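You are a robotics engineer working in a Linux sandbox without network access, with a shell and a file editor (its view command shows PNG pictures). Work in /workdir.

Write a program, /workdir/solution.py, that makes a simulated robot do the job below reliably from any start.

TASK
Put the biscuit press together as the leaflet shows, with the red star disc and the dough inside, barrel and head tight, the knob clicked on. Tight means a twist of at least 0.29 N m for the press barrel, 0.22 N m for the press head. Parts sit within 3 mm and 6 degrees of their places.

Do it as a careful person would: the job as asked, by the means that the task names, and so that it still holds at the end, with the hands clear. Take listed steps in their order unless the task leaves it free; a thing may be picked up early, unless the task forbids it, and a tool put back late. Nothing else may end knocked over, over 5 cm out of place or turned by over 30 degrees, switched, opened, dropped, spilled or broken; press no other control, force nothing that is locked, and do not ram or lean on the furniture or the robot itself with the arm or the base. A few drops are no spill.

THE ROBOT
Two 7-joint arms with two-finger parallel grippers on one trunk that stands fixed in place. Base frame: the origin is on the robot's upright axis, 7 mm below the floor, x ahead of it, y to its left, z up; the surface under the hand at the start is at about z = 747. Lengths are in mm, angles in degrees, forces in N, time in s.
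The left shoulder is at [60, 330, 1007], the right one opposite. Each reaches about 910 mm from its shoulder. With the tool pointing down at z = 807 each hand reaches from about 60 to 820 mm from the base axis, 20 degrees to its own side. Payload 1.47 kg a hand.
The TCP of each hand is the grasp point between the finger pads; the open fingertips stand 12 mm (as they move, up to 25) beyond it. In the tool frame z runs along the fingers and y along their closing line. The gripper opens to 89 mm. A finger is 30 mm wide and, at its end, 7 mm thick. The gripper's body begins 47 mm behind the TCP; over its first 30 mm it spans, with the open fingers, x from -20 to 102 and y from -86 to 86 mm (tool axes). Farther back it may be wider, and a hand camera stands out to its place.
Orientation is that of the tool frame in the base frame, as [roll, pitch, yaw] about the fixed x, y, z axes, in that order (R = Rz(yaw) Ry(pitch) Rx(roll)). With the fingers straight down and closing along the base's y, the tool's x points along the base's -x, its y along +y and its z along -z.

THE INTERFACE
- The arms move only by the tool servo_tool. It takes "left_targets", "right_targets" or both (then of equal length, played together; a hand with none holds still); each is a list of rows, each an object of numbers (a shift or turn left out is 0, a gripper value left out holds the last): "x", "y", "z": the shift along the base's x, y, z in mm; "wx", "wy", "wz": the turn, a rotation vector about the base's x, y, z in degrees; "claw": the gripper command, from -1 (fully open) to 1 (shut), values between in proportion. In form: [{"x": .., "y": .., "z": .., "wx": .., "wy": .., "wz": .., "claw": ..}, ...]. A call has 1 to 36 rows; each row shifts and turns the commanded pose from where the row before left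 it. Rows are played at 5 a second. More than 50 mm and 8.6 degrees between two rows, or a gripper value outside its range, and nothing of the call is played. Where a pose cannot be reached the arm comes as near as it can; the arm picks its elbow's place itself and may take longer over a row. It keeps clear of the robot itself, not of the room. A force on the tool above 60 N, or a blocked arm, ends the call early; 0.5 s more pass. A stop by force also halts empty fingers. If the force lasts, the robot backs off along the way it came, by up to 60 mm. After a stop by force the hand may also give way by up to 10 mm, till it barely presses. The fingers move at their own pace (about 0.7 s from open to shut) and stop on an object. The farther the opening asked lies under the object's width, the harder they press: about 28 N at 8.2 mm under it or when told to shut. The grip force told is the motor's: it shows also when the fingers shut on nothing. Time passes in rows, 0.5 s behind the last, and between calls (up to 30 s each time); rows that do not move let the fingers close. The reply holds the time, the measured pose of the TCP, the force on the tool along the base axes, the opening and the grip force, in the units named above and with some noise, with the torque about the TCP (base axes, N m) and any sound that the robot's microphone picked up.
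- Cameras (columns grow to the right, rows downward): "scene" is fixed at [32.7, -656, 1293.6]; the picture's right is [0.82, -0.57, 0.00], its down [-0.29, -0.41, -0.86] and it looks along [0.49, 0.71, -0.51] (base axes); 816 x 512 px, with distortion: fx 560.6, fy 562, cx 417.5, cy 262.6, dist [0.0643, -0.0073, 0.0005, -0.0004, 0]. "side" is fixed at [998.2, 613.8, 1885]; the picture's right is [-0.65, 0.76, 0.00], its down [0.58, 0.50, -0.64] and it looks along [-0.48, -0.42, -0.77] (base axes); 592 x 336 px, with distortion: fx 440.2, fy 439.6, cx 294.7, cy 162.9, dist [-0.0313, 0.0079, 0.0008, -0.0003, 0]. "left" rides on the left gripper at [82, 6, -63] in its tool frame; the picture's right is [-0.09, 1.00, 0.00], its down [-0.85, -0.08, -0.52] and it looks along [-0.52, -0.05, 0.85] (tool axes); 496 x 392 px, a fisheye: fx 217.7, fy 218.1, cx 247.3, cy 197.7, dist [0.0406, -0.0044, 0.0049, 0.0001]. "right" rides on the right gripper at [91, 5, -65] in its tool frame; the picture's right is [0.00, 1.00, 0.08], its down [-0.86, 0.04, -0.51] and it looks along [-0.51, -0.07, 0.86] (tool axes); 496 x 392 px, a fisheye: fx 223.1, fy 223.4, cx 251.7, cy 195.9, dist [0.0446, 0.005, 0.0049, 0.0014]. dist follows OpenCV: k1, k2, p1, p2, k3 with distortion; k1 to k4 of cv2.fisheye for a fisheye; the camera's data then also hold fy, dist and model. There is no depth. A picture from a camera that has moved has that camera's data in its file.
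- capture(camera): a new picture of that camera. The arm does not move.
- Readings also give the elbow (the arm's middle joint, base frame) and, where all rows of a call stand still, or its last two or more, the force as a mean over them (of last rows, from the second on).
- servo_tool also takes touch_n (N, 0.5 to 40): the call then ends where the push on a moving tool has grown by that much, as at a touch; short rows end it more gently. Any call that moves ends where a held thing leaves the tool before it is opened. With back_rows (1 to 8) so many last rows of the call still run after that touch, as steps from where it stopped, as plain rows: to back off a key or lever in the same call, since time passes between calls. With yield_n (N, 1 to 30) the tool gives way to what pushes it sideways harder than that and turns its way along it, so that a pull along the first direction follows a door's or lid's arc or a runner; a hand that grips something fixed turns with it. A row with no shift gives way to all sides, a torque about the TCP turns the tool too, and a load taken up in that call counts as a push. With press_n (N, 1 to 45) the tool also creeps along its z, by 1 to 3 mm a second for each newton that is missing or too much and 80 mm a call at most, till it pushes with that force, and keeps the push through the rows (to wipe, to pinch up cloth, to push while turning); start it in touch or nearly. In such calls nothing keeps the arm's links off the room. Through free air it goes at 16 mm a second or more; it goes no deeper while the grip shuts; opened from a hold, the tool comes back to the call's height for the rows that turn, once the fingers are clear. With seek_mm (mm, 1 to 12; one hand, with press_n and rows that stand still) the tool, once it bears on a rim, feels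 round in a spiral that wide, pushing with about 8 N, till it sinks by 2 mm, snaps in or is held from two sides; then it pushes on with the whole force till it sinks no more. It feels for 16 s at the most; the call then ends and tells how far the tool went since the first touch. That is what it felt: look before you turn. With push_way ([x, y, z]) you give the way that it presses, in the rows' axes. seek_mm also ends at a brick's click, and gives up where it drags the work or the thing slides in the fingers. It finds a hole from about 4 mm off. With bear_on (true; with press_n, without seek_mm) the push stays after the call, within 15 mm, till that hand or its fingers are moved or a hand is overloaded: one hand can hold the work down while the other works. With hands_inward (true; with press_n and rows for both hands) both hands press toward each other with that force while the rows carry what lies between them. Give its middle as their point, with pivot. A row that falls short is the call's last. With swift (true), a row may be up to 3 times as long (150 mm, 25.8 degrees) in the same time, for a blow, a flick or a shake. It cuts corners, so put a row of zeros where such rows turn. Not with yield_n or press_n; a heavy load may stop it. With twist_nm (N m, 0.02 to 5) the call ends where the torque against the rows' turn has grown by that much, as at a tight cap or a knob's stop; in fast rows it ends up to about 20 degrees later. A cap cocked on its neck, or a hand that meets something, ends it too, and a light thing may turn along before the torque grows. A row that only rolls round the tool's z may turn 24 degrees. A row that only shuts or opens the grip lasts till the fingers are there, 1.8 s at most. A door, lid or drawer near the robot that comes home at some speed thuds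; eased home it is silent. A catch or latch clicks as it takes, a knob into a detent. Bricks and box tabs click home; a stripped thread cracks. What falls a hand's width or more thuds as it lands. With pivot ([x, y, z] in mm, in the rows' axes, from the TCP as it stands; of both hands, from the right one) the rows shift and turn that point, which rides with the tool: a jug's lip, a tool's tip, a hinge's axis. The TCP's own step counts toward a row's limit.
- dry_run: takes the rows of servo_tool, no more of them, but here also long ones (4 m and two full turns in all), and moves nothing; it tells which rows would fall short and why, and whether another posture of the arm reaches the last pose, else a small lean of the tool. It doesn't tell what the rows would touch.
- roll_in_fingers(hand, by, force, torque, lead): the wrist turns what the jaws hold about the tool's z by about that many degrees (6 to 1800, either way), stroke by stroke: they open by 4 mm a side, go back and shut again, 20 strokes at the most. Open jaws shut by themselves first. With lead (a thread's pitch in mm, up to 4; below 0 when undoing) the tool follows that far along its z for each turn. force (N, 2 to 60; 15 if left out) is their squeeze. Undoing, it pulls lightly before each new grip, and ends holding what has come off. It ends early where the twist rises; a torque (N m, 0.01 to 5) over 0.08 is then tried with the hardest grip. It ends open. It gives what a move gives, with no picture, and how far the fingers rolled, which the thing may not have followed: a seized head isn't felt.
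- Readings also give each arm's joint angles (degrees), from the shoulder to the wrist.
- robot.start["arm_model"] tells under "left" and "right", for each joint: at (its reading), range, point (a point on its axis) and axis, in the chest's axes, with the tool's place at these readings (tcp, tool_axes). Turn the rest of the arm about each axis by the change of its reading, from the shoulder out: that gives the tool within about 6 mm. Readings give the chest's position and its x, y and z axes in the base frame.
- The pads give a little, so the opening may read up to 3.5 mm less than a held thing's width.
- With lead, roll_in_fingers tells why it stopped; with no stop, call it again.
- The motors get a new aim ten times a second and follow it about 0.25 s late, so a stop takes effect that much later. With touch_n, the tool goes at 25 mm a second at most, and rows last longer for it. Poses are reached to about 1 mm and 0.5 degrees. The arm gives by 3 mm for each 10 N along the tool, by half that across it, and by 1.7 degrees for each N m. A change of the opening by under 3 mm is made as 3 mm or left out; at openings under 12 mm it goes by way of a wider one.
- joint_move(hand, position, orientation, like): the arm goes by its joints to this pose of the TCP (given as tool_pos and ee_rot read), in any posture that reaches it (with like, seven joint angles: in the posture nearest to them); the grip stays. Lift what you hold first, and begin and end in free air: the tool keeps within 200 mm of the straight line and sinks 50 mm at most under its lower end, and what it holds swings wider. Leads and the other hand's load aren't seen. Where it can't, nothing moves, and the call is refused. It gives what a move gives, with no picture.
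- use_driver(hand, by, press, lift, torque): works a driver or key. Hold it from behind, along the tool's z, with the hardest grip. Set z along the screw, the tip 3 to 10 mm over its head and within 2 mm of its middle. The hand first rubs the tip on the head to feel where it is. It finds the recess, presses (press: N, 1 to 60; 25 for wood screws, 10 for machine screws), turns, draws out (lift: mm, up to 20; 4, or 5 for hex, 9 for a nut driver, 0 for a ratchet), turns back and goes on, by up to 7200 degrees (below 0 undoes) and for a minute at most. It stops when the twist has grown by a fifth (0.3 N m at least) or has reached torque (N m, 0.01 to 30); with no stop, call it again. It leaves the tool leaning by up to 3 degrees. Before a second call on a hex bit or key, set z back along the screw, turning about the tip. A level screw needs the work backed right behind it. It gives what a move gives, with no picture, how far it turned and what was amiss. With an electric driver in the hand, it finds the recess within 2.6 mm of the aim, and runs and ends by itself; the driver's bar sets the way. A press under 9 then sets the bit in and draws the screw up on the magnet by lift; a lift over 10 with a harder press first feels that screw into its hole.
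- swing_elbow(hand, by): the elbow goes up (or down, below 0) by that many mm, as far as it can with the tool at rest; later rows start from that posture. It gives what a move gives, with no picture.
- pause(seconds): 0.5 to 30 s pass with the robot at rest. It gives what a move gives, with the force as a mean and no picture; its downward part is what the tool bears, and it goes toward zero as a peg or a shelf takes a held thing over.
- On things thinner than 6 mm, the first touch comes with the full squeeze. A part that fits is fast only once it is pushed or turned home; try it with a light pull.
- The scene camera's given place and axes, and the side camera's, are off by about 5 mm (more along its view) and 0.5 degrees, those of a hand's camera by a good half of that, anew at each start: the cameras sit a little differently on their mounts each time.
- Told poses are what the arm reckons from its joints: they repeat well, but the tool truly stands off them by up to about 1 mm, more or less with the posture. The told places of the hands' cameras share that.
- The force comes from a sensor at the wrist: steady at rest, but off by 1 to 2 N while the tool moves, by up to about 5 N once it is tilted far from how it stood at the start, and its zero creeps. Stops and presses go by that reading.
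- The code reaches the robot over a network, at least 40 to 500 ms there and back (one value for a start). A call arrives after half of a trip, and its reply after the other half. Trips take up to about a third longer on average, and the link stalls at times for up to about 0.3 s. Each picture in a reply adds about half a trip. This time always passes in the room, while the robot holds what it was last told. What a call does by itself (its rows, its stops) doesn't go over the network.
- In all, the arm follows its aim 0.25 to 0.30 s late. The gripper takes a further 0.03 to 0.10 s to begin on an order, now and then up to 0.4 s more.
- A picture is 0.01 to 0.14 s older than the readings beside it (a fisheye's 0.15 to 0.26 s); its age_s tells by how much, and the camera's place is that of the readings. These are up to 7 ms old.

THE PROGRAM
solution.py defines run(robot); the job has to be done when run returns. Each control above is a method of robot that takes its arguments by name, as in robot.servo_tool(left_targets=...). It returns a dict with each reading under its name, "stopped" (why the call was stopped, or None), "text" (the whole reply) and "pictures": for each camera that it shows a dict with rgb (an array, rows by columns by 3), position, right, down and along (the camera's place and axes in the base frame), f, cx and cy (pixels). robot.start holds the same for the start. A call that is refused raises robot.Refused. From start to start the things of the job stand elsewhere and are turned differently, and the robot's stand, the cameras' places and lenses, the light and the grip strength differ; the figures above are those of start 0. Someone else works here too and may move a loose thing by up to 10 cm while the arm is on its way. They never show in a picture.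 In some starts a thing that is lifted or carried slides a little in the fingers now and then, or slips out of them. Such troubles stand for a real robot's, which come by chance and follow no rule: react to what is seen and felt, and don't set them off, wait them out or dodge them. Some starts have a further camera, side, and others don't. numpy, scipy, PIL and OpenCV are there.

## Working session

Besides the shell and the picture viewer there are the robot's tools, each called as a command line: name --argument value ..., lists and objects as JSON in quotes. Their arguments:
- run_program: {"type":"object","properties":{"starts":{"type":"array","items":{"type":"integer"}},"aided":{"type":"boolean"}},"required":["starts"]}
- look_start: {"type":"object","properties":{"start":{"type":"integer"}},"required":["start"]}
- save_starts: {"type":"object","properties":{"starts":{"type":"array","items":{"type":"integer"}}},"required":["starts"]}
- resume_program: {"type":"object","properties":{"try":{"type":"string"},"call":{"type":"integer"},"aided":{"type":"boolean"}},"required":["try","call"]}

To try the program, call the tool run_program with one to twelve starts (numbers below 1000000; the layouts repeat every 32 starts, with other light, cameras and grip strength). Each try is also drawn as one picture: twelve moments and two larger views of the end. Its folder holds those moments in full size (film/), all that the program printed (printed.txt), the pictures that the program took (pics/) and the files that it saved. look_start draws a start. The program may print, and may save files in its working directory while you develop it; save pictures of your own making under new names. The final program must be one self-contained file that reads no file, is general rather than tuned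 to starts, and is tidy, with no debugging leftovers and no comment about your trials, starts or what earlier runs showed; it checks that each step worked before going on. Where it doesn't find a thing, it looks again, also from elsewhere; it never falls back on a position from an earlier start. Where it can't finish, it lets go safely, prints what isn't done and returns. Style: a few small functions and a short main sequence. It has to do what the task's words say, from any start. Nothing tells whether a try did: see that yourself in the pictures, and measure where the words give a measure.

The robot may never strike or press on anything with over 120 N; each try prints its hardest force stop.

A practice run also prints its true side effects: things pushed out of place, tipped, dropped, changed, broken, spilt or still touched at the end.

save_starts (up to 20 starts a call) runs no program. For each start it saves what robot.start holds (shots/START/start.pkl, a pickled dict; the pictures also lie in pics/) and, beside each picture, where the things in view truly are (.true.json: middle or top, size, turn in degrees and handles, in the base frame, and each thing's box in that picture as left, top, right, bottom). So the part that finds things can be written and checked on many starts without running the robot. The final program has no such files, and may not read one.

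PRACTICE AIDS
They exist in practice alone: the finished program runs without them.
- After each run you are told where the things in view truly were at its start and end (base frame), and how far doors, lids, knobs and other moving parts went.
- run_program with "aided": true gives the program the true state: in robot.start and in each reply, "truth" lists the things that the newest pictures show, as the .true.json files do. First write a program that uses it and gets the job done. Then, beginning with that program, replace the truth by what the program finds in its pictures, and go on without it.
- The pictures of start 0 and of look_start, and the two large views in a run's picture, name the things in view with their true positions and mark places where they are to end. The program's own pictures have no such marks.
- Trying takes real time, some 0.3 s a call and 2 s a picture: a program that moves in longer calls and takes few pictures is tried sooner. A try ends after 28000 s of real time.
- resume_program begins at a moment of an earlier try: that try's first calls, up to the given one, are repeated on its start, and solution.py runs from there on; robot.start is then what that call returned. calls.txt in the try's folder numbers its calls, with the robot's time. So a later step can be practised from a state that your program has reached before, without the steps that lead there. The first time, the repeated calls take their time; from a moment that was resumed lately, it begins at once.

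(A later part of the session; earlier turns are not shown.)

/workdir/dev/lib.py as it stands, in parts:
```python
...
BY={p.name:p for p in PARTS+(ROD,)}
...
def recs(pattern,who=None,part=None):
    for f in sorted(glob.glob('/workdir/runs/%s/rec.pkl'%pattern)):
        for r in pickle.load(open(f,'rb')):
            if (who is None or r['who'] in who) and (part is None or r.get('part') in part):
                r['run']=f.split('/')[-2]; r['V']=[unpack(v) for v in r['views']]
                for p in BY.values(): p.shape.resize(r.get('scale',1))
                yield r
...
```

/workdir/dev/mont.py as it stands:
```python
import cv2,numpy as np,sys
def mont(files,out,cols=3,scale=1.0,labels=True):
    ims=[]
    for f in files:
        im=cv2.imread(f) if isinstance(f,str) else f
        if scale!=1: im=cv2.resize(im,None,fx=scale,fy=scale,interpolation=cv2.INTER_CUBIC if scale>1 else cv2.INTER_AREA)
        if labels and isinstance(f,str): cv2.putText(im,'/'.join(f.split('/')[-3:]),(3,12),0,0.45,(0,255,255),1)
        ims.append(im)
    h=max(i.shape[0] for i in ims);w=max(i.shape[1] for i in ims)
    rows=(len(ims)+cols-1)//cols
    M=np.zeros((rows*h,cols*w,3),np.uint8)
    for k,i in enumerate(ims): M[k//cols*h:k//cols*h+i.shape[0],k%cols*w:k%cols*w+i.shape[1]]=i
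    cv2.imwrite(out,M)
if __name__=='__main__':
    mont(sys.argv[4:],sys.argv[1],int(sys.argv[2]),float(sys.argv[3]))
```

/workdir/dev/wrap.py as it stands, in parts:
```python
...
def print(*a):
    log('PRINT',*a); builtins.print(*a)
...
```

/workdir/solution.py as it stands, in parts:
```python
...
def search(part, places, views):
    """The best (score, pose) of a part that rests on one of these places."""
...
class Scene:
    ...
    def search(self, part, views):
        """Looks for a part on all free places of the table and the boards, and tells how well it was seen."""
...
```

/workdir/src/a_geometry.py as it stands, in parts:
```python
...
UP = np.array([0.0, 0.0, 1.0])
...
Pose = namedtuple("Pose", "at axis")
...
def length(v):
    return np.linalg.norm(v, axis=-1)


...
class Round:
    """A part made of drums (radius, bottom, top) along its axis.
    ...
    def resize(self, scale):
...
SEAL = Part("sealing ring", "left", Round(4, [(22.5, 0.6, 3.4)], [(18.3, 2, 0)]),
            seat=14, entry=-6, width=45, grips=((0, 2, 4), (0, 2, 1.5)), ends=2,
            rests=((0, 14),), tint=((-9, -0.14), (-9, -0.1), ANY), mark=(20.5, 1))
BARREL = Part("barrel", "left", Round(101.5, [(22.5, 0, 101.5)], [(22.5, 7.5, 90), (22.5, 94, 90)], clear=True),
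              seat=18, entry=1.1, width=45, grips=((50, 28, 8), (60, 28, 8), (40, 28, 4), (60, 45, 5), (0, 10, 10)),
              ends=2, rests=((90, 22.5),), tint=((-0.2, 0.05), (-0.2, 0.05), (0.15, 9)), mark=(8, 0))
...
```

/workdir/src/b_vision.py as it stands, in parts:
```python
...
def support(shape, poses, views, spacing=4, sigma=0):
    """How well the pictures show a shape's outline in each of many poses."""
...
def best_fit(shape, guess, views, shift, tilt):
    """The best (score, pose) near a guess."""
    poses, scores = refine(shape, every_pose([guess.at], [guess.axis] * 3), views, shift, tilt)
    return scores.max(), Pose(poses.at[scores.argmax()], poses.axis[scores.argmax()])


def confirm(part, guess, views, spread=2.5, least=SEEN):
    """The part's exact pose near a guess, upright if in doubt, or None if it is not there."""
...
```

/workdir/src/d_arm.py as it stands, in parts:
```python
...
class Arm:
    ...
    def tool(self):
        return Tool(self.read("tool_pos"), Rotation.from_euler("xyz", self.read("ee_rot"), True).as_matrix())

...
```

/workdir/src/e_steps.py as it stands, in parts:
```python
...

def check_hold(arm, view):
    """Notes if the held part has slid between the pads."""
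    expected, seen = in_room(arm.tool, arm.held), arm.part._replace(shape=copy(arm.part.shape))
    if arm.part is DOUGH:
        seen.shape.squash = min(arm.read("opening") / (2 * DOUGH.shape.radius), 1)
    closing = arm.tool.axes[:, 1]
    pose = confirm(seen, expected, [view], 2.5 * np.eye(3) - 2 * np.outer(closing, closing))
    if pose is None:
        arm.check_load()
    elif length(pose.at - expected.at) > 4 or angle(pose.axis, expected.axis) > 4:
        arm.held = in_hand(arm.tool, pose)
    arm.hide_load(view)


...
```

```bash
cd /workdir; for r in runs/043_start{34,49,51,55,62} runs/037_start35; do echo $r; grep -B1 -A1 " tap " $r/log.txt | cut -c1-260 | head -4; done
```

```text
runs/043_start34
 610 917      servo right [481.8, 2.2, 998.1] F [-0.1, 0.1, 2.5] row 7 (right hand): the force on the tool passed its limit at 85 N (the readings are from after the stop) {'heard': 'snap', 'stops so far': '1, the hardest at 85 N'}
 610 917   tap {'z': 9.5} {'z': -50} [ 0. -1. 16.] (array([482.,   2., 943.]), 0) [480.3, 11.0, 908.4] [-0.1  0.1  2.5]
 611 918      servo right [481.6, 2.5, 1037.8] F [0.5, 0.2, -1.2]  {'stops so far': '1, the hardest at 85 N'}
runs/043_start49
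 728 1171      servo right [420.6, 61.7, 978.2] F [-2.6, -0.6, 11.5]  {'heard': 'snap'}
 728 1171   tap {'z': 9.5} {'z': -50} [ 1.   0.  16.4] (array([421. ,  61. , 923.6]), 0) [418.8, 70.2, 892.9] [-2.6 -0.6 11.5]
 739 1185   press take_top 2 0.32 d [ 1. -1.] err [ 0.9 -0.9] rod [0. 0.] 0
runs/043_start51
 639 976      servo right [499.4, -10.1, 984.2] F [-1.7, -2.1, 14.6]  {'heard': 'snap'}
 639 976   tap {'z': 9.5} {'z': -50} [ 0.  1. 15.] (array([500., -11., 931.]), 0) [497.9, -0.5, 897.4] [-1.7 -2.1 14.6]
 649 988   press take_top 2 0.33 d [1.4 0.9] err [ 0.9 -0. ] rod [0. 0.] 0
runs/043_start55
 730 1310      servo right [433.6, 1.4, 999.1] F [-3.4, -1.7, 12.4]  {'heard': 'snap'}
 730 1310   tap {'z': 9.5} {'z': -50} [ 0.   1.  15.6] (array([434. ,   1. , 944.4]), 0) [432.0, 10.4, 912.0] [-3.4 -1.7 12.4]
 740 1323   press take_top 2 0.28 d [1.  0.4] err [ 1.8 -0.4] rod [0. 0.] 0
runs/043_start62
 658 1250      servo right [543.1, -6.9, 994.4] F [-2.4, -0.7, 14.8]  {'heard': 'snap'}
 658 1250   tap {'z': 9.5} {'z': -50} [ 1.   1.  16.2] (array([542. ,  -8. , 940.8]), 1) [541.6, 2.2, 906.6] [-2.4 -0.7 14.8]
 668 1265   press take_top 2 0.33 d [ 1.1 -0.2] err [0.7 0.9] rod [-1.  1.] 0
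runs/037_start35
 703 1205      servo right [531.9, -18.1, 973.9] F [-2.7, 0.0, 15.2]  {'heard': 'snap'}
 703 1205   tap {'z': 9.5} {'z': -50} [ 1.   0.  14.4] (array([532. , -19. , 921.6]), 0) [530.8, -7.9, 887.9] [-2.7  0.  15.2]
 714 1219   press take_top 2 0.34 d [1.4 0.9] err [1.3 1.1] rod [0. 0.] 0
```

```bash
cd /workdir && sed -n 603,613p runs/043_start34/calls.txt; grep -n "^ 60[5-9]" runs/043_start34/log.txt | cut -c1-200; cat > dev/b4.py <<'EOF'
import numpy as np
def log(*a):
    with open('log.txt','a') as f: print(*a,file=f)
def run(robot):
    S={"z":0}
    def play(rows,**k): return robot.servo_tool(right_targets=rows,**k)
    def tr(r):
        t={x['name']:x for x in r.get('truth') or []}
        return [t[n]['centre'][2] for n in('plunger knob','plunger') if n in t]
    for run_up,depth in [(20,8),(30,10),(40,12)]+[(50,12)]*8+[(50,18)]*4+[(50,24)]*2+[(150,10)]*3+[(150,15)]*3:
        r=play([{"z":-3}]*15,touch_n=2.5); z=r['right_tool_pos'][2]
        r=play([{"z":(run_up-depth)/4}]*4+[S,{"z":-run_up},S],swift=run_up>50)
        log(run_up,depth,z,r['right_tool_pos'][2],r['right_ft_force'],r.get('heard'),(r['stopped'] or '')[-60:],tr(r),r['left_tool_pos'][2])
        play([{"z":25},S])
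EOF
cp dev/b4.py solution.py
```

```text
603 906.5 s capture
604 908.3 s servo_tool
605 909.4 s pause
606 909.4 s capture
607 911.6 s servo_tool
608 913.4 s servo_tool
609 915.0 s servo_tool
610 917.0 s servo_tool
611 918.1 s servo_tool
612 919.0 s servo_tool
613 920.7 s servo_tool
171: 606 909   press is_seated 2 0.26 d [0.3 0.5] err [-0.9  0.8] rod [-1.  0.] 0
172: 606 909   see is_seated knob s 0.82 oc 0.00 d [-0.2 -0.5  1.7] err [-0.1 -0.7  0.1] tilt 0/0
173: 609 915   feel True  short [-0.1  0.6 31.2]
```

resume_program --try "043_start34" --call 608 --aided true

```text
start 34: the program ran to its end; ended at 1032 s after 69 calls; force stops 11, the hardest at 132 N; side effects: press plunger is still touched; press collar is still touched; picture: runs/045_start34/film.png
truly, at the start (base frame, mm): press foot ring middle [482.0, 7.0, 758.0], turned 56.0 degrees; star disc middle [284.0, 335.0, 773.0], turned 63.0 degrees; sealing ring middle [360.0, 285.0, 772.0], turned 103.0 degrees; dough log middle [384.0, 148.0, 771.0], turned -137.0 degrees; plunger middle [547.0, -324.0, 813.0], turned 106.0 degrees; stop collar middle [457.0, -430.0, 752.0], turned -70.0 degrees; press barrel middle [472.0, 403.0, 782.0], turned -158.0 degrees; press head middle [462.0, -307.0, 769.0], turned 132.0 degrees; plunger knob middle [366.0, -206.0, 759.0], turned -39.0 degrees; diamond disc middle [278.0, 278.0, 773.0], turned -95.0 degrees; disc stand middle [366.0, 328.0, 758.0], turned -95.0 degrees; flower disc middle [288.0, 392.0, 773.0], turned -95.0 degrees; plunger stand middle [418.0, -323.0, 757.0], turned -71.0 degrees; biscuit press leaflet middle [702.0, -42.0, 877.0], turned -94.0 degrees
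truly, at the end (base frame, mm): press foot ring middle [482.0, 1.0, 758.0], turned 56.0 degrees; star disc middle [482.0, 0.0, 758.0], turned 63.0 degrees; sealing ring middle [483.0, 1.0, 761.0], turned 86.0 degrees; dough log middle [483.0, 0.0, 786.0], turned -138.0 degrees; plunger middle [482.0, 1.0, 902.0], turned 106.0 degrees; stop collar middle [481.0, 1.0, 881.0], turned -69.0 degrees; press barrel middle [482.0, 1.0, 815.0], turned 152.0 degrees; press head middle [482.0, 1.0, 865.0], turned -158.0 degrees; plunger knob middle [482.0, 3.0, 958.0], turned -40.0 degrees; biscuit press leaflet middle [702.0, -42.0, 877.0], turned -94.0 degrees; diamond disc middle [278.0, 278.0, 773.0], turned -95.0 degrees; disc stand middle [366.0, 328.0, 758.0], turned -95.0 degrees; plunger stand middle [418.0, -323.0, 757.0], turned -71.0 degrees; flower disc middle [288.0, 392.0, 773.0], turned -95.0 degrees
```

```bash
cd /workdir && sed -e 's/(the readings are from after the stop)//' runs/045_start34/log.txt
```

```text
20 8 999.5 998.0 [-1.6, -1.4, 8.5] snap  [959.0, 903.0] 908.3
30 10 998.2 997.9 [-3.7, -3.1, 14.2] None  [959.0, 903.0] 908.1
40 12 998.4 998.3 [-0.4, -0.4, 2.2] None  after the stop); the commanded pose is now the measured one [959.0, 903.0] 908.4
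50 12 998.4 997.6 [-3.2, -2.9, 16.1] None  [959.0, 903.0] 908.1
50 12 998.0 997.9 [0.4, 0.1, 2.9] None  after the stop); the commanded pose is now the measured one [959.0, 903.0] 908.6
50 12 998.1 997.7 [-4.1, -3.4, 16.5] None  [959.0, 903.0] 908.1
50 12 998.2 998.1 [0.2, -0.2, 1.3] None  after the stop); the commanded pose is now the measured one [959.0, 903.0] 908.4
50 12 997.9 997.7 [-3.9, -2.4, 16.7] None  [959.0, 902.0] 908.0
50 12 998.1 997.6 [-3.7, -2.9, 16.5] None  [959.0, 902.0] 908.0
50 12 998.0 997.5 [-4.1, -2.7, 17.1] None  [959.0, 902.0] 908.1
50 12 998.1 998.1 [0.2, -0.2, 1.3] None  after the stop); the commanded pose is now the measured one [959.0, 903.0] 908.7
50 18 998.2 997.3 [-5.4, -3.5, 24.1] None  [959.0, 902.0] 908.0
50 18 998.0 997.9 [0.2, -0.3, 1.9] None  after the stop); the commanded pose is now the measured one [959.0, 903.0] 908.4
50 18 998.1 998.1 [0.0, 0.1, 2.2] None  after the stop); the commanded pose is now the measured one [959.0, 903.0] 908.4
50 18 998.0 997.4 [-5.1, -3.3, 24.2] None  [959.0, 902.0] 907.9
50 24 998.2 998.0 [-0.5, -1.2, 2.3] None  after the stop); the commanded pose is now the measured one [959.0, 903.0] 908.3
50 24 997.9 996.5 [-4.3, -3.3, 30.6] None  [958.0, 901.0] 907.7
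150 10 997.1 997.0 [0.4, 0.5, 1.2] None  after the stop); the commanded pose is now the measured one [958.0, 902.0] 908.1
150 10 997.1 996.8 [-0.7, 0.0, 11.6] None  [958.0, 902.0] 907.9
150 10 997.2 997.0 [-0.5, -0.3, 1.7] None  after the stop); the commanded pose is now the measured one [958.0, 902.0] 908.2
150 15 997.2 997.1 [-0.7, 0.2, 0.9] None  after the stop); the commanded pose is now the measured one [958.0, 902.0] 908.2
150 15 997.2 996.3 [-2.9, -1.3, 18.6] None  [958.0, 901.0] 907.8
150 15 997.1 996.9 [-0.6, 0.5, 1.7] None  after the stop); the commanded pose is now the measured one [958.0, 902.0] 908.2
```

```bash
cd /workdir; cat > dev/b4.py <<'EOF'
import numpy as np,re
def log(*a):
    with open('log.txt','a') as f: print(*a,file=f)
def run(robot):
    S={"z":0}
    def play(rows,**k): return robot.servo_tool(right_targets=rows,**k)
    def tr(r):
        t={x['name']:x for x in r.get('truth') or []}
        return [t[n]['centre'][2] for n in('plunger knob','plunger') if n in t]
    for run_up,depth in [(20,12),(30,12),(30,20),(40,12),(40,24),(50,12),(50,18),(50,24),(80,12),(100,12),(150,10),(150,15)]:
      out=[];st=[]
      for i in range(12):
        r=play([{"z":-3}]*15,touch_n=2.5); z=r['right_tool_pos'][2]
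        r=play([{"z":(run_up-depth)/4}]*4+[S,{"z":-run_up},S],swift=run_up>50)
        m=re.search(r'at (\d+) N',r['stopped'] or '')
        if m: out.append(int(m.group(1)))
        else: st.append(r['right_ft_force'][2])
        play([{"z":35},S])
      log(run_up,depth,sorted(out),'static',np.round(np.mean(st or [0]),1),tr(r))
EOF
cp dev/b4.py solution.py; ls runs | grep start6$; cat runs/02[0-3]_start6/log.txt | cut -c1-200 | head -60
```

```text
013_start6
014_start6
015_start6
016_start6
017_start6
018_start6
019_start6
020_start6
021_start6
022_start6
023_start6
0 slip 0.7 in 54.0 tilt 0 [482.  -18.4 977.6] [477.9  -8.7 884.3] [0.2 0.1 0.1] [ 0.   0.2 -0.4] [-0.04  0.    0.  ] 7.9 28.3 {} None
5 slip 1.2 in 54.0 tilt 0 [482.6 -17.9 975.8] [478.   -8.5 882.8] [-0.9 -0.5  5.3] [0.6 0.6 0.1] [0.06 0.08 0.05] 7.9 27.8 {} None
10 slip 1.1 in 54.0 tilt 1 [482.7 -17.7 974.7] [477.9  -8.6 881.9] [-1.5 -1.4 10.5] [ 1.6  1.2 -5.5] [0.   0.13 0.03] 7.9 27.6 {} None
15 slip 0.8 in 54.0 tilt 1 [483.2 -17.  972.6] [477.8  -7.7 880.2] [-2.6 -1.8 14.5] [ 2.6  1.7 -9.3] [0.02 0.22 0.05] 7.9 28.1 {} None
20 slip 0.3 in 54.0 tilt 1 [483.3 -16.9 970.4] [477.6  -7.1 877.7] [-3.5 -1.5 18.6] [  3.6   1.7 -12.9] [0.11 0.31 0.06] 7.9 27.5 {} None
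25 slip 0.7 in 54.0 tilt 2 [483.4 -16.  968. ] [477.3  -6.  875.3] [-4.2 -1.7 22. ] [  3.8   2.2 -16.4] [0.09 0.34 0.1 ] 7.9 28.2 {} None
30 slip -0.1 in 54.0 tilt 2 [483.9 -15.4 965.5] [477.2  -5.1 873.1] [-5.1 -1.9 26.1] [  5.2   2.2 -20.6] [0.14 0.45 0.07] 7.9 27.7 {} None
35 slip 0.1 in 54.0 tilt 3 [483.9 -14.8 963.1] [476.6  -4.5 870.9] [-5.6 -2.1 29.7] [  5.7   2.3 -24.7] [0.1  0.49 0.1 ] 7.9 27.6 {} None
40 slip 0.3 in 54.0 tilt 3 [484.6 -13.8 960.7] [476.7  -3.3 868.7] [-6.8 -2.4 33.7] [  6.8   2.6 -28.3] [0.18 0.62 0.11] 8.5 28.1 {} None
45 slip -1.0 in 54.0 tilt 4 [485.1 -13.4 958.5] [476.5  -2.3 867. ] [-7.4 -3.  36.1] [  7.5   2.9 -30.6] [0.21 0.69 0.11] 8.5 28.2 {} None
50 slip -12.1 in 53.0 tilt 3 [484.  -14.1 949.4] [477.3  -3.7 870.1] [-6.9 -2.4 31. ] [  7.1   2.5 -25.7] [0.19 0.5  0.11] 7.9 27.5 {'heard': 'snap'} None
 t 59.4 p [477.6, -10.0, 886.7] rot [-179.8, 80.1, 110.0] F [-0.2, 0.4, -0.5] M [-0.07, -0.04, 0.03] o 7.9 g 21.3  
    plunger knob ([604.0, -67.0, 745.0], 25.0, 0, [732.0, 759.0], '')
in 9.0
0 slip 0.3 in 54.0 tilt 0 [481.1 -19.4 977.2] [477.3  -9.5 884.7] [-0.1  0.1  0.9] [ 0.3  0.1 -0.2] [-0.02  0.02  0.  ] 7.9 21.2 {} stopped in row 10 (right hand): the force on the tool changed by as 
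4 slip 0.8 in 54.0 tilt 0 [481.3 -18.9 975.8] [477.6  -9.3 883.2] [-1.1 -0.7  5.1] [ 0.8  0.7 -0.3] [-0.02  0.07  0.06] 7.9 21.5 {} None
8 slip 0.6 in 54.0 tilt 1 [482.  -18.8 974.9] [477.8  -9.4 882.4] [-2.  -0.9  9.2] [ 2.2  0.6 -3.6] [0.08 0.17 0.06] 7.9 21.6 {} None
12 slip 0.2 in 54.0 tilt 1 [481.8 -18.4 973.2] [477.3  -8.8 880.8] [-2.4 -1.3 12.5] [ 2.5  1.4 -7.4] [0.01 0.16 0.  ] 7.9 21.5 {} None
16 slip 0.3 in 54.0 tilt 1 [481.9 -17.8 971.3] [477.2  -8.  878.7] [-3.1 -1.3 15.5] [  3.2   1.2 -10.3] [0.05 0.24 0.06] 7.9 21.7 {} None
20 slip -0.4 in 55.0 tilt 1 [482.1 -17.3 969.6] [476.8  -7.4 877.4] [-3.7 -1.4 18.2] [  3.6   1.  -12.7] [0.1  0.3  0.11] 7.9 21.5 {} None
24 slip -0.4 in 55.0 tilt 2 [482.6 -16.6 967.6] [476.9  -6.7 875.4] [-4.6 -1.5 21.4] [  4.6   1.6 -16.3] [0.06 0.35 0.09] 7.9 21.5 {} None
28 slip 0.2 in 54.0 tilt 2 [482.9 -16.2 966. ] [476.8  -5.9 873.8] [-5.2 -1.8 24.1] [  5.7   1.2 -18.7] [0.13 0.44 0.04] 8.5 21.9 {} None
32 slip 0.2 in 54.0 tilt 3 [482.8 -15.9 964. ] [476.4  -5.3 871.8] [-5.7 -1.4 27. ] [  5.9   1.2 -21.9] [0.17 0.48 0.11] 8.5 21.8 {} None
36 slip -2.1 in 54.0 tilt 3 [483.3 -15.9 960.9] [476.6  -4.9 871.1] [-6.4 -2.  28.3] [  6.4   1.9 -23.1] [0.13 0.51 0.08] 8.5 21.9 {} None
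40 slip -27.5 in 55.0 tilt 1 [483.8 -18.  947. ] [476.7  -9.  881.5] [-0.5 -1.1 14. ] [ 0.5  1.4 -8.6] [0.02 0.1  0.02] 7.9 15.9 {} None
0 slip 0.5 in 54.0 tilt 0 [481.3 -19.3 977.3] [477.5  -9.4 884.5] [0.1 0.  0. ] [ 0.3  0.2 -0.4] [-0.04  0.   -0.01] 7.9 21.3 {} None
15 slip 0.0 in 54.0 tilt 0 [480.8 -19.6 977.2] [477.5  -9.8 885. ] [0.4 0.2 0.9] [-0.2  0.  -0.5] [-0.06 -0.03  0.  ] 7.9 21.3 {} None
20 slip -0.5 in 54.0 tilt 0 [480.8 -19.7 977.2] [477.9  -9.8 885.5] [0.3 0.  0.2] [-0.3 -0.4 -0.3] [ 0.01 -0.01  0.04] 7.9 21.6 {} None
25 slip -1.6 in 55.0 tilt 0 [480.4 -19.3 976.8] [478.2  -9.6 885.6] [ 0.3  0.  -0.1] [ 0.1  0.  -0.5] [-0.05 -0.01  0.01] 7.9 21.1 {} None
30 slip -2.1 in 55.0 tilt 0 [480.7 -19.7 977.1] [477.9  -9.4 885.1] [ 0.1 -0.1 -0.2] [-0.1  0.1 -0.3] [-0.01  0.    0.01] 7.9 21.0 {} None
35 slip -2.3 in 54.0 tilt 0 [480.8 -19.4 976.8] [477.9  -9.5 885.3] [ 0.1 -0.1  0.1] [-0.2  0.  -0.1] [0.01 0.01 0.04] 7.9 21.3 {} None
40 slip -2.4 in 54.0 tilt 0 [480.9 -19.1 977.2] [477.9  -9.6 885.4] [ 0.  -0.1  0. ] [ 0.4 -0.3 -0.2] [-0.01  0.01 -0.03] 7.9 20.9 {} None
0 t 84.7 slip 0.5 in 54.0 tilt 0 [481.3 -19.3 977.3] [477.5  -9.4 884.5] [0.1 0.  0. ] [ 0.3  0.2 -0.4] [-0.04  0.   -0.01] 7.9 21.3 {} None
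10 t 87.4 slip -0.6 in 54.0 tilt 1 [483.3 -19.5 974.4] [477.6  -9.5 882.6] [ 0.3 -1.1  8.9] [ 0.   1.3 -4. ] [-0.04  0.01 -0.03] 7.9 14.3 {} None
15 t 90.6 slip -1.3 in 53.0 tilt 1 [481.4 -18.3 969.8] [477.4  -7.7 880.3] [-2.3 -0.9  9.2] [ 2.7  0.8 -4.2] [0.   0.15 0.03] 7.9 14.9 {'heard': 'snap'} None
```

resume_program --try "043_start34" --call 608 --aided true

```text
start 34: the program ran to its end; ended at 1713 s after 432 calls; force stops 27, the hardest at 125 N; side effects: press plunger is still touched; press collar is still touched; picture: runs/046_start34/film.png
truly, at the start (base frame, mm): press foot ring middle [482.0, 7.0, 758.0], turned 56.0 degrees; star disc middle [284.0, 335.0, 773.0], turned 63.0 degrees; sealing ring middle [360.0, 285.0, 772.0], turned 103.0 degrees; dough log middle [384.0, 148.0, 771.0], turned -137.0 degrees; plunger middle [547.0, -324.0, 813.0], turned 106.0 degrees; stop collar middle [457.0, -430.0, 752.0], turned -70.0 degrees; press barrel middle [472.0, 403.0, 782.0], turned -158.0 degrees; press head middle [462.0, -307.0, 769.0], turned 132.0 degrees; plunger knob middle [366.0, -206.0, 759.0], turned -39.0 degrees; diamond disc middle [278.0, 278.0, 773.0], turned -95.0 degrees; disc stand middle [366.0, 328.0, 758.0], turned -95.0 degrees; flower disc middle [288.0, 392.0, 773.0], turned -95.0 degrees; plunger stand middle [418.0, -323.0, 757.0], turned -71.0 degrees; biscuit press leaflet middle [702.0, -42.0, 877.0], turned -94.0 degrees
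truly, at the end (base frame, mm): press foot ring middle [482.0, -3.0, 758.0], turned 65.0 degrees; star disc middle [482.0, -3.0, 758.0], turned 72.0 degrees; sealing ring middle [483.0, -2.0, 761.0], turned 96.0 degrees; dough log middle [482.0, -1.0, 786.0], turned -131.0 degrees; plunger middle [481.0, 0.0, 899.0], turned 106.0 degrees; stop collar middle [482.0, -1.0, 881.0], turned -36.0 degrees; press barrel middle [482.0, -3.0, 815.0], turned 163.0 degrees; press head middle [482.0, -2.0, 865.0], turned -139.0 degrees; plunger knob middle [481.0, 3.0, 955.0], turned -40.0 degrees; biscuit press leaflet middle [702.0, -42.0, 877.0], turned -94.0 degrees; diamond disc middle [278.0, 278.0, 773.0], turned -95.0 degrees; plunger stand middle [418.0, -323.0, 757.0], turned -71.0 degrees; disc stand middle [366.0, 328.0, 758.0], turned -95.0 degrees; flower disc middle [288.0, 392.0, 773.0], turned -95.0 degrees
```

```bash
cd /workdir && cat runs/046_start34/log.txt
```

```text
20 12 [] static 15.2 [959.0, 902.0]
30 12 [] static 15.8 [959.0, 902.0]
30 20 [] static 26.1 [958.0, 902.0]
40 12 [60, 79, 82, 84] static 16.1 [958.0, 902.0]
40 24 [60, 60] static 31.7 [957.0, 901.0]
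50 12 [] static 16.4 [957.0, 901.0]
50 18 [78, 82, 92, 96, 99, 102] static 23.9 [957.0, 900.0]
50 24 [75, 80, 87] static 31.6 [956.0, 900.0]
80 12 [76, 86, 98, 104] static 14.9 [955.0, 899.0]
100 12 [92, 97, 98, 102, 108, 125] static 14.7 [955.0, 899.0]
150 10 [] static 12.5 [955.0, 898.0]
150 15 [74, 80] static 19.0 [954.0, 898.0]
```

```bash
cd /workdir/dev && cat > t8.py <<'EOF'
from lib import *
from copy import copy
class Sq(Round):
    def edges(s,*a):
        q=s.squash; s.squash=1; e=Round.edges(s,*a)*[s.bulge,q,1]; s.squash=q; return e
for r in recs('0[34][0-9]_start*',['check_hold'],['sealing ring','star disc']):
    if r['part']=='star disc' and r['run'][:3]=='043' and r['run'][-2:] in('39','52'): continue
    part=BY[r['part']]; v=r['V'][0]; g=Pose(*r['guess']); c=v.tool.axes[:,1]; out=[]
    for q,b in ((1,1),(.95,1.0),(.95,1.05)) if part is SEAL else ((1,1),):
        sh=copy(part.shape); sh.__class__=Sq; sh.squash=q; sh.bulge=b
        p=confirm(part._replace(shape=sh),g,[v],2.5*np.eye(3)-2*np.outer(c,c))
        out+=['%.2f'%support(sh,Pose(p.at[None],p.axis[None]),[v],2)[0],(p.at-r['true'])@v.tool.axes] if p else ['none']
    print(r['run'],part.name[:4],'true-guess',(r['true']-g.at)@v.tool.axes,*out)
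EOF
python3 t8.py | sort -k2,2 -s
```

```text
031_start12 seal true-guess [ 1.4 -0.8  0.2] 0.82 [-2.2  1.2  1.6] 0.77 [ 0.3  1.2 -0.8] 0.88 [ 3.3  1.  -3.9]
031_start32 seal true-guess [ 0.3 -0.2  0.3] 0.92 [-1.6  1.3  1.6] 0.87 [ 0.5  1.4 -0.6] 0.97 [ 2.3  1.5 -3.2]
031_start48 seal true-guess [-1.   0.5  0.4] 0.95 [-0.7  0.1  2.1] 0.93 [1.2 0.2 0.1] 0.87 [1.  0.1 1. ]
034_start12 seal true-guess [ 1.2 -0.1  0.8] 0.80 [-1.6  0.1  1.5] 0.74 [ 0.9 -0.2 -1. ] 0.87 [ 3.3 -0.3 -3.6]
034_start32 seal true-guess [0.4 0.4 2. ] 0.94 [-1.9  0.7  1. ] 0.88 [ 0.4  0.7 -1.7] 0.98 [ 2.4  0.6 -4. ]
034_start35 seal true-guess [-0.4  0.2  1.5] 0.90 [-1.1 -0.1  1.2] 0.90 [ 3.  -0.3 -2.1] 1.02 [ 2.7  0.1 -3.3]
034_start36 seal true-guess [-0.5 -0.3  0.1] 0.86 [-1.1  0.2  1.5] 0.88 [0.5 0.5 0. ] 0.82 [-2.1  0.8  2.1]
037_start35 seal true-guess [-0.2 -0.1  0.3] 0.91 [-1.4  0.2  2.4] 0.88 [-0.2  0.   1. ] 0.84 [0.9 0.1 0.9]
037_start36 seal true-guess [ 0.1 -0.6  0.7] 0.85 [-1.5  0.5  1. ] 0.85 [-0.1  1.1 -0.6] 0.93 [ 2.5  0.6 -3.2]
037_start46 seal true-guess [-0.8  0.1  1. ] 0.96 [-0.8  0.7  0.9] 0.90 [ 1.   0.5 -1. ] 1.04 [ 4.1  0.5 -4.3]
037_start49 seal true-guess [1.  0.5 1.6] 0.96 [-2.3 -0.5  0.9] 0.93 [-0.6 -0.1 -1.2] 0.90 [-0.1 -0.3 -0.7]
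043_start34 seal true-guess [ 0.6 -0.   0.9] 0.95 [-1.5  0.6  1.6] 0.91 [ 0.4  0.6 -0.7] 1.02 [ 3.4  0.6 -4. ]
043_start42 seal true-guess [ 0.7 -0.1  1.1] 0.88 [-1.7  0.9  1.2] 0.88 [ 0.3  0.9 -0.9] 0.83 [-0.1  0.5  0.2]
043_start49 seal true-guess [1.2 0.6 0.4] 0.96 [-1.7 -0.4  1. ] 0.92 [ 0.2 -0.1 -1.2] 0.88 [ 0.3 -0.1 -0.5]
043_start51 seal true-guess [-0.2 -0.3  1.8] 0.98 [-2.4  0.5  1.7] 0.96 [-0.6  0.2 -0.3] 1.02 [ 1.6  0.4 -2.9]
043_start55 seal true-guess [-0.3  0.2  1.2] 0.92 [-1.5  0.9  1.5] 0.91 [ 0.4  0.8 -0.6] 1.02 [ 4.1  0.8 -5.1]
043_start62 seal true-guess [ 1.4 -0.6  1.8] 0.92 [-1.2  0.5  0.5] 0.90 [-0.   0.7 -1.1] 0.87 [-0.2  0.4  0.2]
031_start12 star true-guess [ 1.7  0.7 -0.6] 0.76 [-1.5  1.1  0.6]
031_start32 star true-guess [ 0.1 -0.5  0.5] 0.89 [-1.9  1.5  0.9]
031_start48 star true-guess [-0.2 -0.7  0.3] 0.99 [-1.3  0.5  1. ]
034_start12 star true-guess [1.2 0.1 0.1] 0.80 [-0.8  0.1  0.1]
034_start32 star true-guess [ 1.1 -0.1 -0.7] 0.87 [-2.4  1.8  1.4]
034_start35 star true-guess [0.8 0.5 0. ] 0.99 [-2.4  0.   1.3]
034_start36 star true-guess [-0.4  0.2 -0.5] 0.90 [-0.4  0.1  1.2]
037_start35 star true-guess [ 0.1  0.6 -0.1] 0.95 [-2.1 -0.1  2.2]
037_start36 star true-guess [ 0.7 -0.5 -1. ] 0.95 [-1.2  0.9  1.6]
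037_start46 star true-guess [ 0.1  0.4 -0.9] 0.95 [-1.4  0.1  1.4]
037_start49 star true-guess [1.2 0.9 0.3] 1.04 [-2.8 -0.3  0.5]
043_start34 star true-guess [-0.1 -0.4 -0.4] 0.96 [-0.   0.8  0.3]
043_start42 star true-guess [ 0.5 -0.1  0.7] 0.93 [-1.4  0.8  0.1]
043_start49 star true-guess [0.8 0.5 0.3] 1.02 [-3.2 -0.4  1.2]
043_start51 star true-guess [-0.1  0.2  0.3] 0.97 [-0.7  0.6  0.1]
043_start55 star true-guess [-0.1  0.1  0.4] 0.90 [ 0.7  0.6 -0.8]
043_start62 star true-guess [ 1.5 -0.3 -0.9] 1.00 [-1.9  0.6  0.6]
```

```bash
cd /workdir/dev && cat > t8.py <<'EOF'
from lib import *
M=Round(101.5,[(22.5,30,101.5)],[(22.5,94,90)],clear=True)
pres=[];ab=[]
for r in recs('0[34][0-9]_start*',['is_seated','colour','stand_foot']):
    if r['who']=='is_seated' and r['part']!='barrel' or r['part']=='dough': continue
    M.resize(r['scale']); del M.rims[1]
    g=Pose(*r['guess'])
    if r['part']!='barrel': g=Pose(np.r_[g.at[:2],r['table']+75],UP)
    there=r['part']=='barrel' and length(r['true']-g.at)<10
    s=[]
    for sh in BARREL.shape,M:
        sc,p=best_fit(sh,g,r['V'],1.5,3); s.append(sc)
    s.append(best_fit(M,g,r['V'],1.5,0)[0])
    (pres if there else ab).append(s+[r['part']=='barrel'])
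np.set_printoptions(precision=2)
pres=np.array(pres);ab=np.array(ab)
for k in range(3): print(np.sort(pres[:,k])[:10],np.sort(ab[:,k])[-6:],ab[ab[:,3]>0,k])
EOF
python3 t8.py
```

```text
[0.49 0.51 0.53 0.6  0.61 0.67 0.67 0.68 0.69 0.69] [0.39 0.41 0.41 0.44 0.45 0.46] [0.35 0.32]
[0.49 0.51 0.52 0.6  0.61 0.65 0.67 0.68 0.69 0.7 ] [0.18 0.18 0.2  0.2  0.23 0.24] [0.16 0.11]
[0.47 0.49 0.51 0.56 0.59 0.6  0.62 0.67 0.68 0.68] [0.16 0.16 0.18 0.19 0.19 0.24] [0.09 0.09]
```

```bash
cd /workdir/dev && cat > t8.py <<'EOF'
from lib import *
Ms=[(Round(7.5,[(22.5,0,7.5)]),47),(Round(7.5,[(22.5,0,7.5)],clear=True),47),(Round(70,[(22.5,0,70)],[(22.5,62.5,90)]),15.75)]
pres=[];ab=[]
for r in recs('0[34][0-9]_start*',['is_seated','colour','stand_foot']):
    if r['who']=='is_seated' and r['part']!='barrel' or r['part']=='dough': continue
    g=Pose(*r['guess'])
    if r['part']!='barrel': g=Pose(np.r_[g.at[:2],r['table']+75],UP)
    there=r['part']=='barrel' and length(r['true']-g.at)<10
    s=[];d=[]
    for sh,h in Ms:
        sh.resize(r['scale']); gg=Pose(g.at+UP*h*r['scale'],UP)
        sc,p=best_fit(sh,gg,r['V'],1.5,3); s.append(sc); d.append(length(p.at-gg.at))
    (pres if there else ab).append(s+d+[r['part']=='barrel'])
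np.set_printoptions(precision=2)
pres=np.array(pres);ab=np.array(ab)
for k in range(3): print(np.sort(pres[:,k])[:10],np.sort(ab[:,k])[-6:],ab[ab[:,-1]>0,k],np.sort(pres[:,3+k])[-4:])
EOF
python3 t8.py
```

```text
[0.55 0.56 0.56 0.62 0.65 0.67 0.69 0.7  0.71 0.71] [0.23 0.23 0.25 0.25 0.27 0.29] [0.12 0.11] [2.69 4.45 4.95 6.58]
[0.5  0.55 0.56 0.57 0.58 0.63 0.67 0.67 0.68 0.69] [0.22 0.22 0.24 0.24 0.24 0.25] [0.12 0.1 ] [4.44 5.06 6.28 6.64]
[0.45 0.46 0.47 0.57 0.61 0.63 0.63 0.64 0.64 0.65] [0.19 0.19 0.2  0.2  0.25 0.26] [0.11 0.13] [3.39 3.68 4.56 6.34]
```

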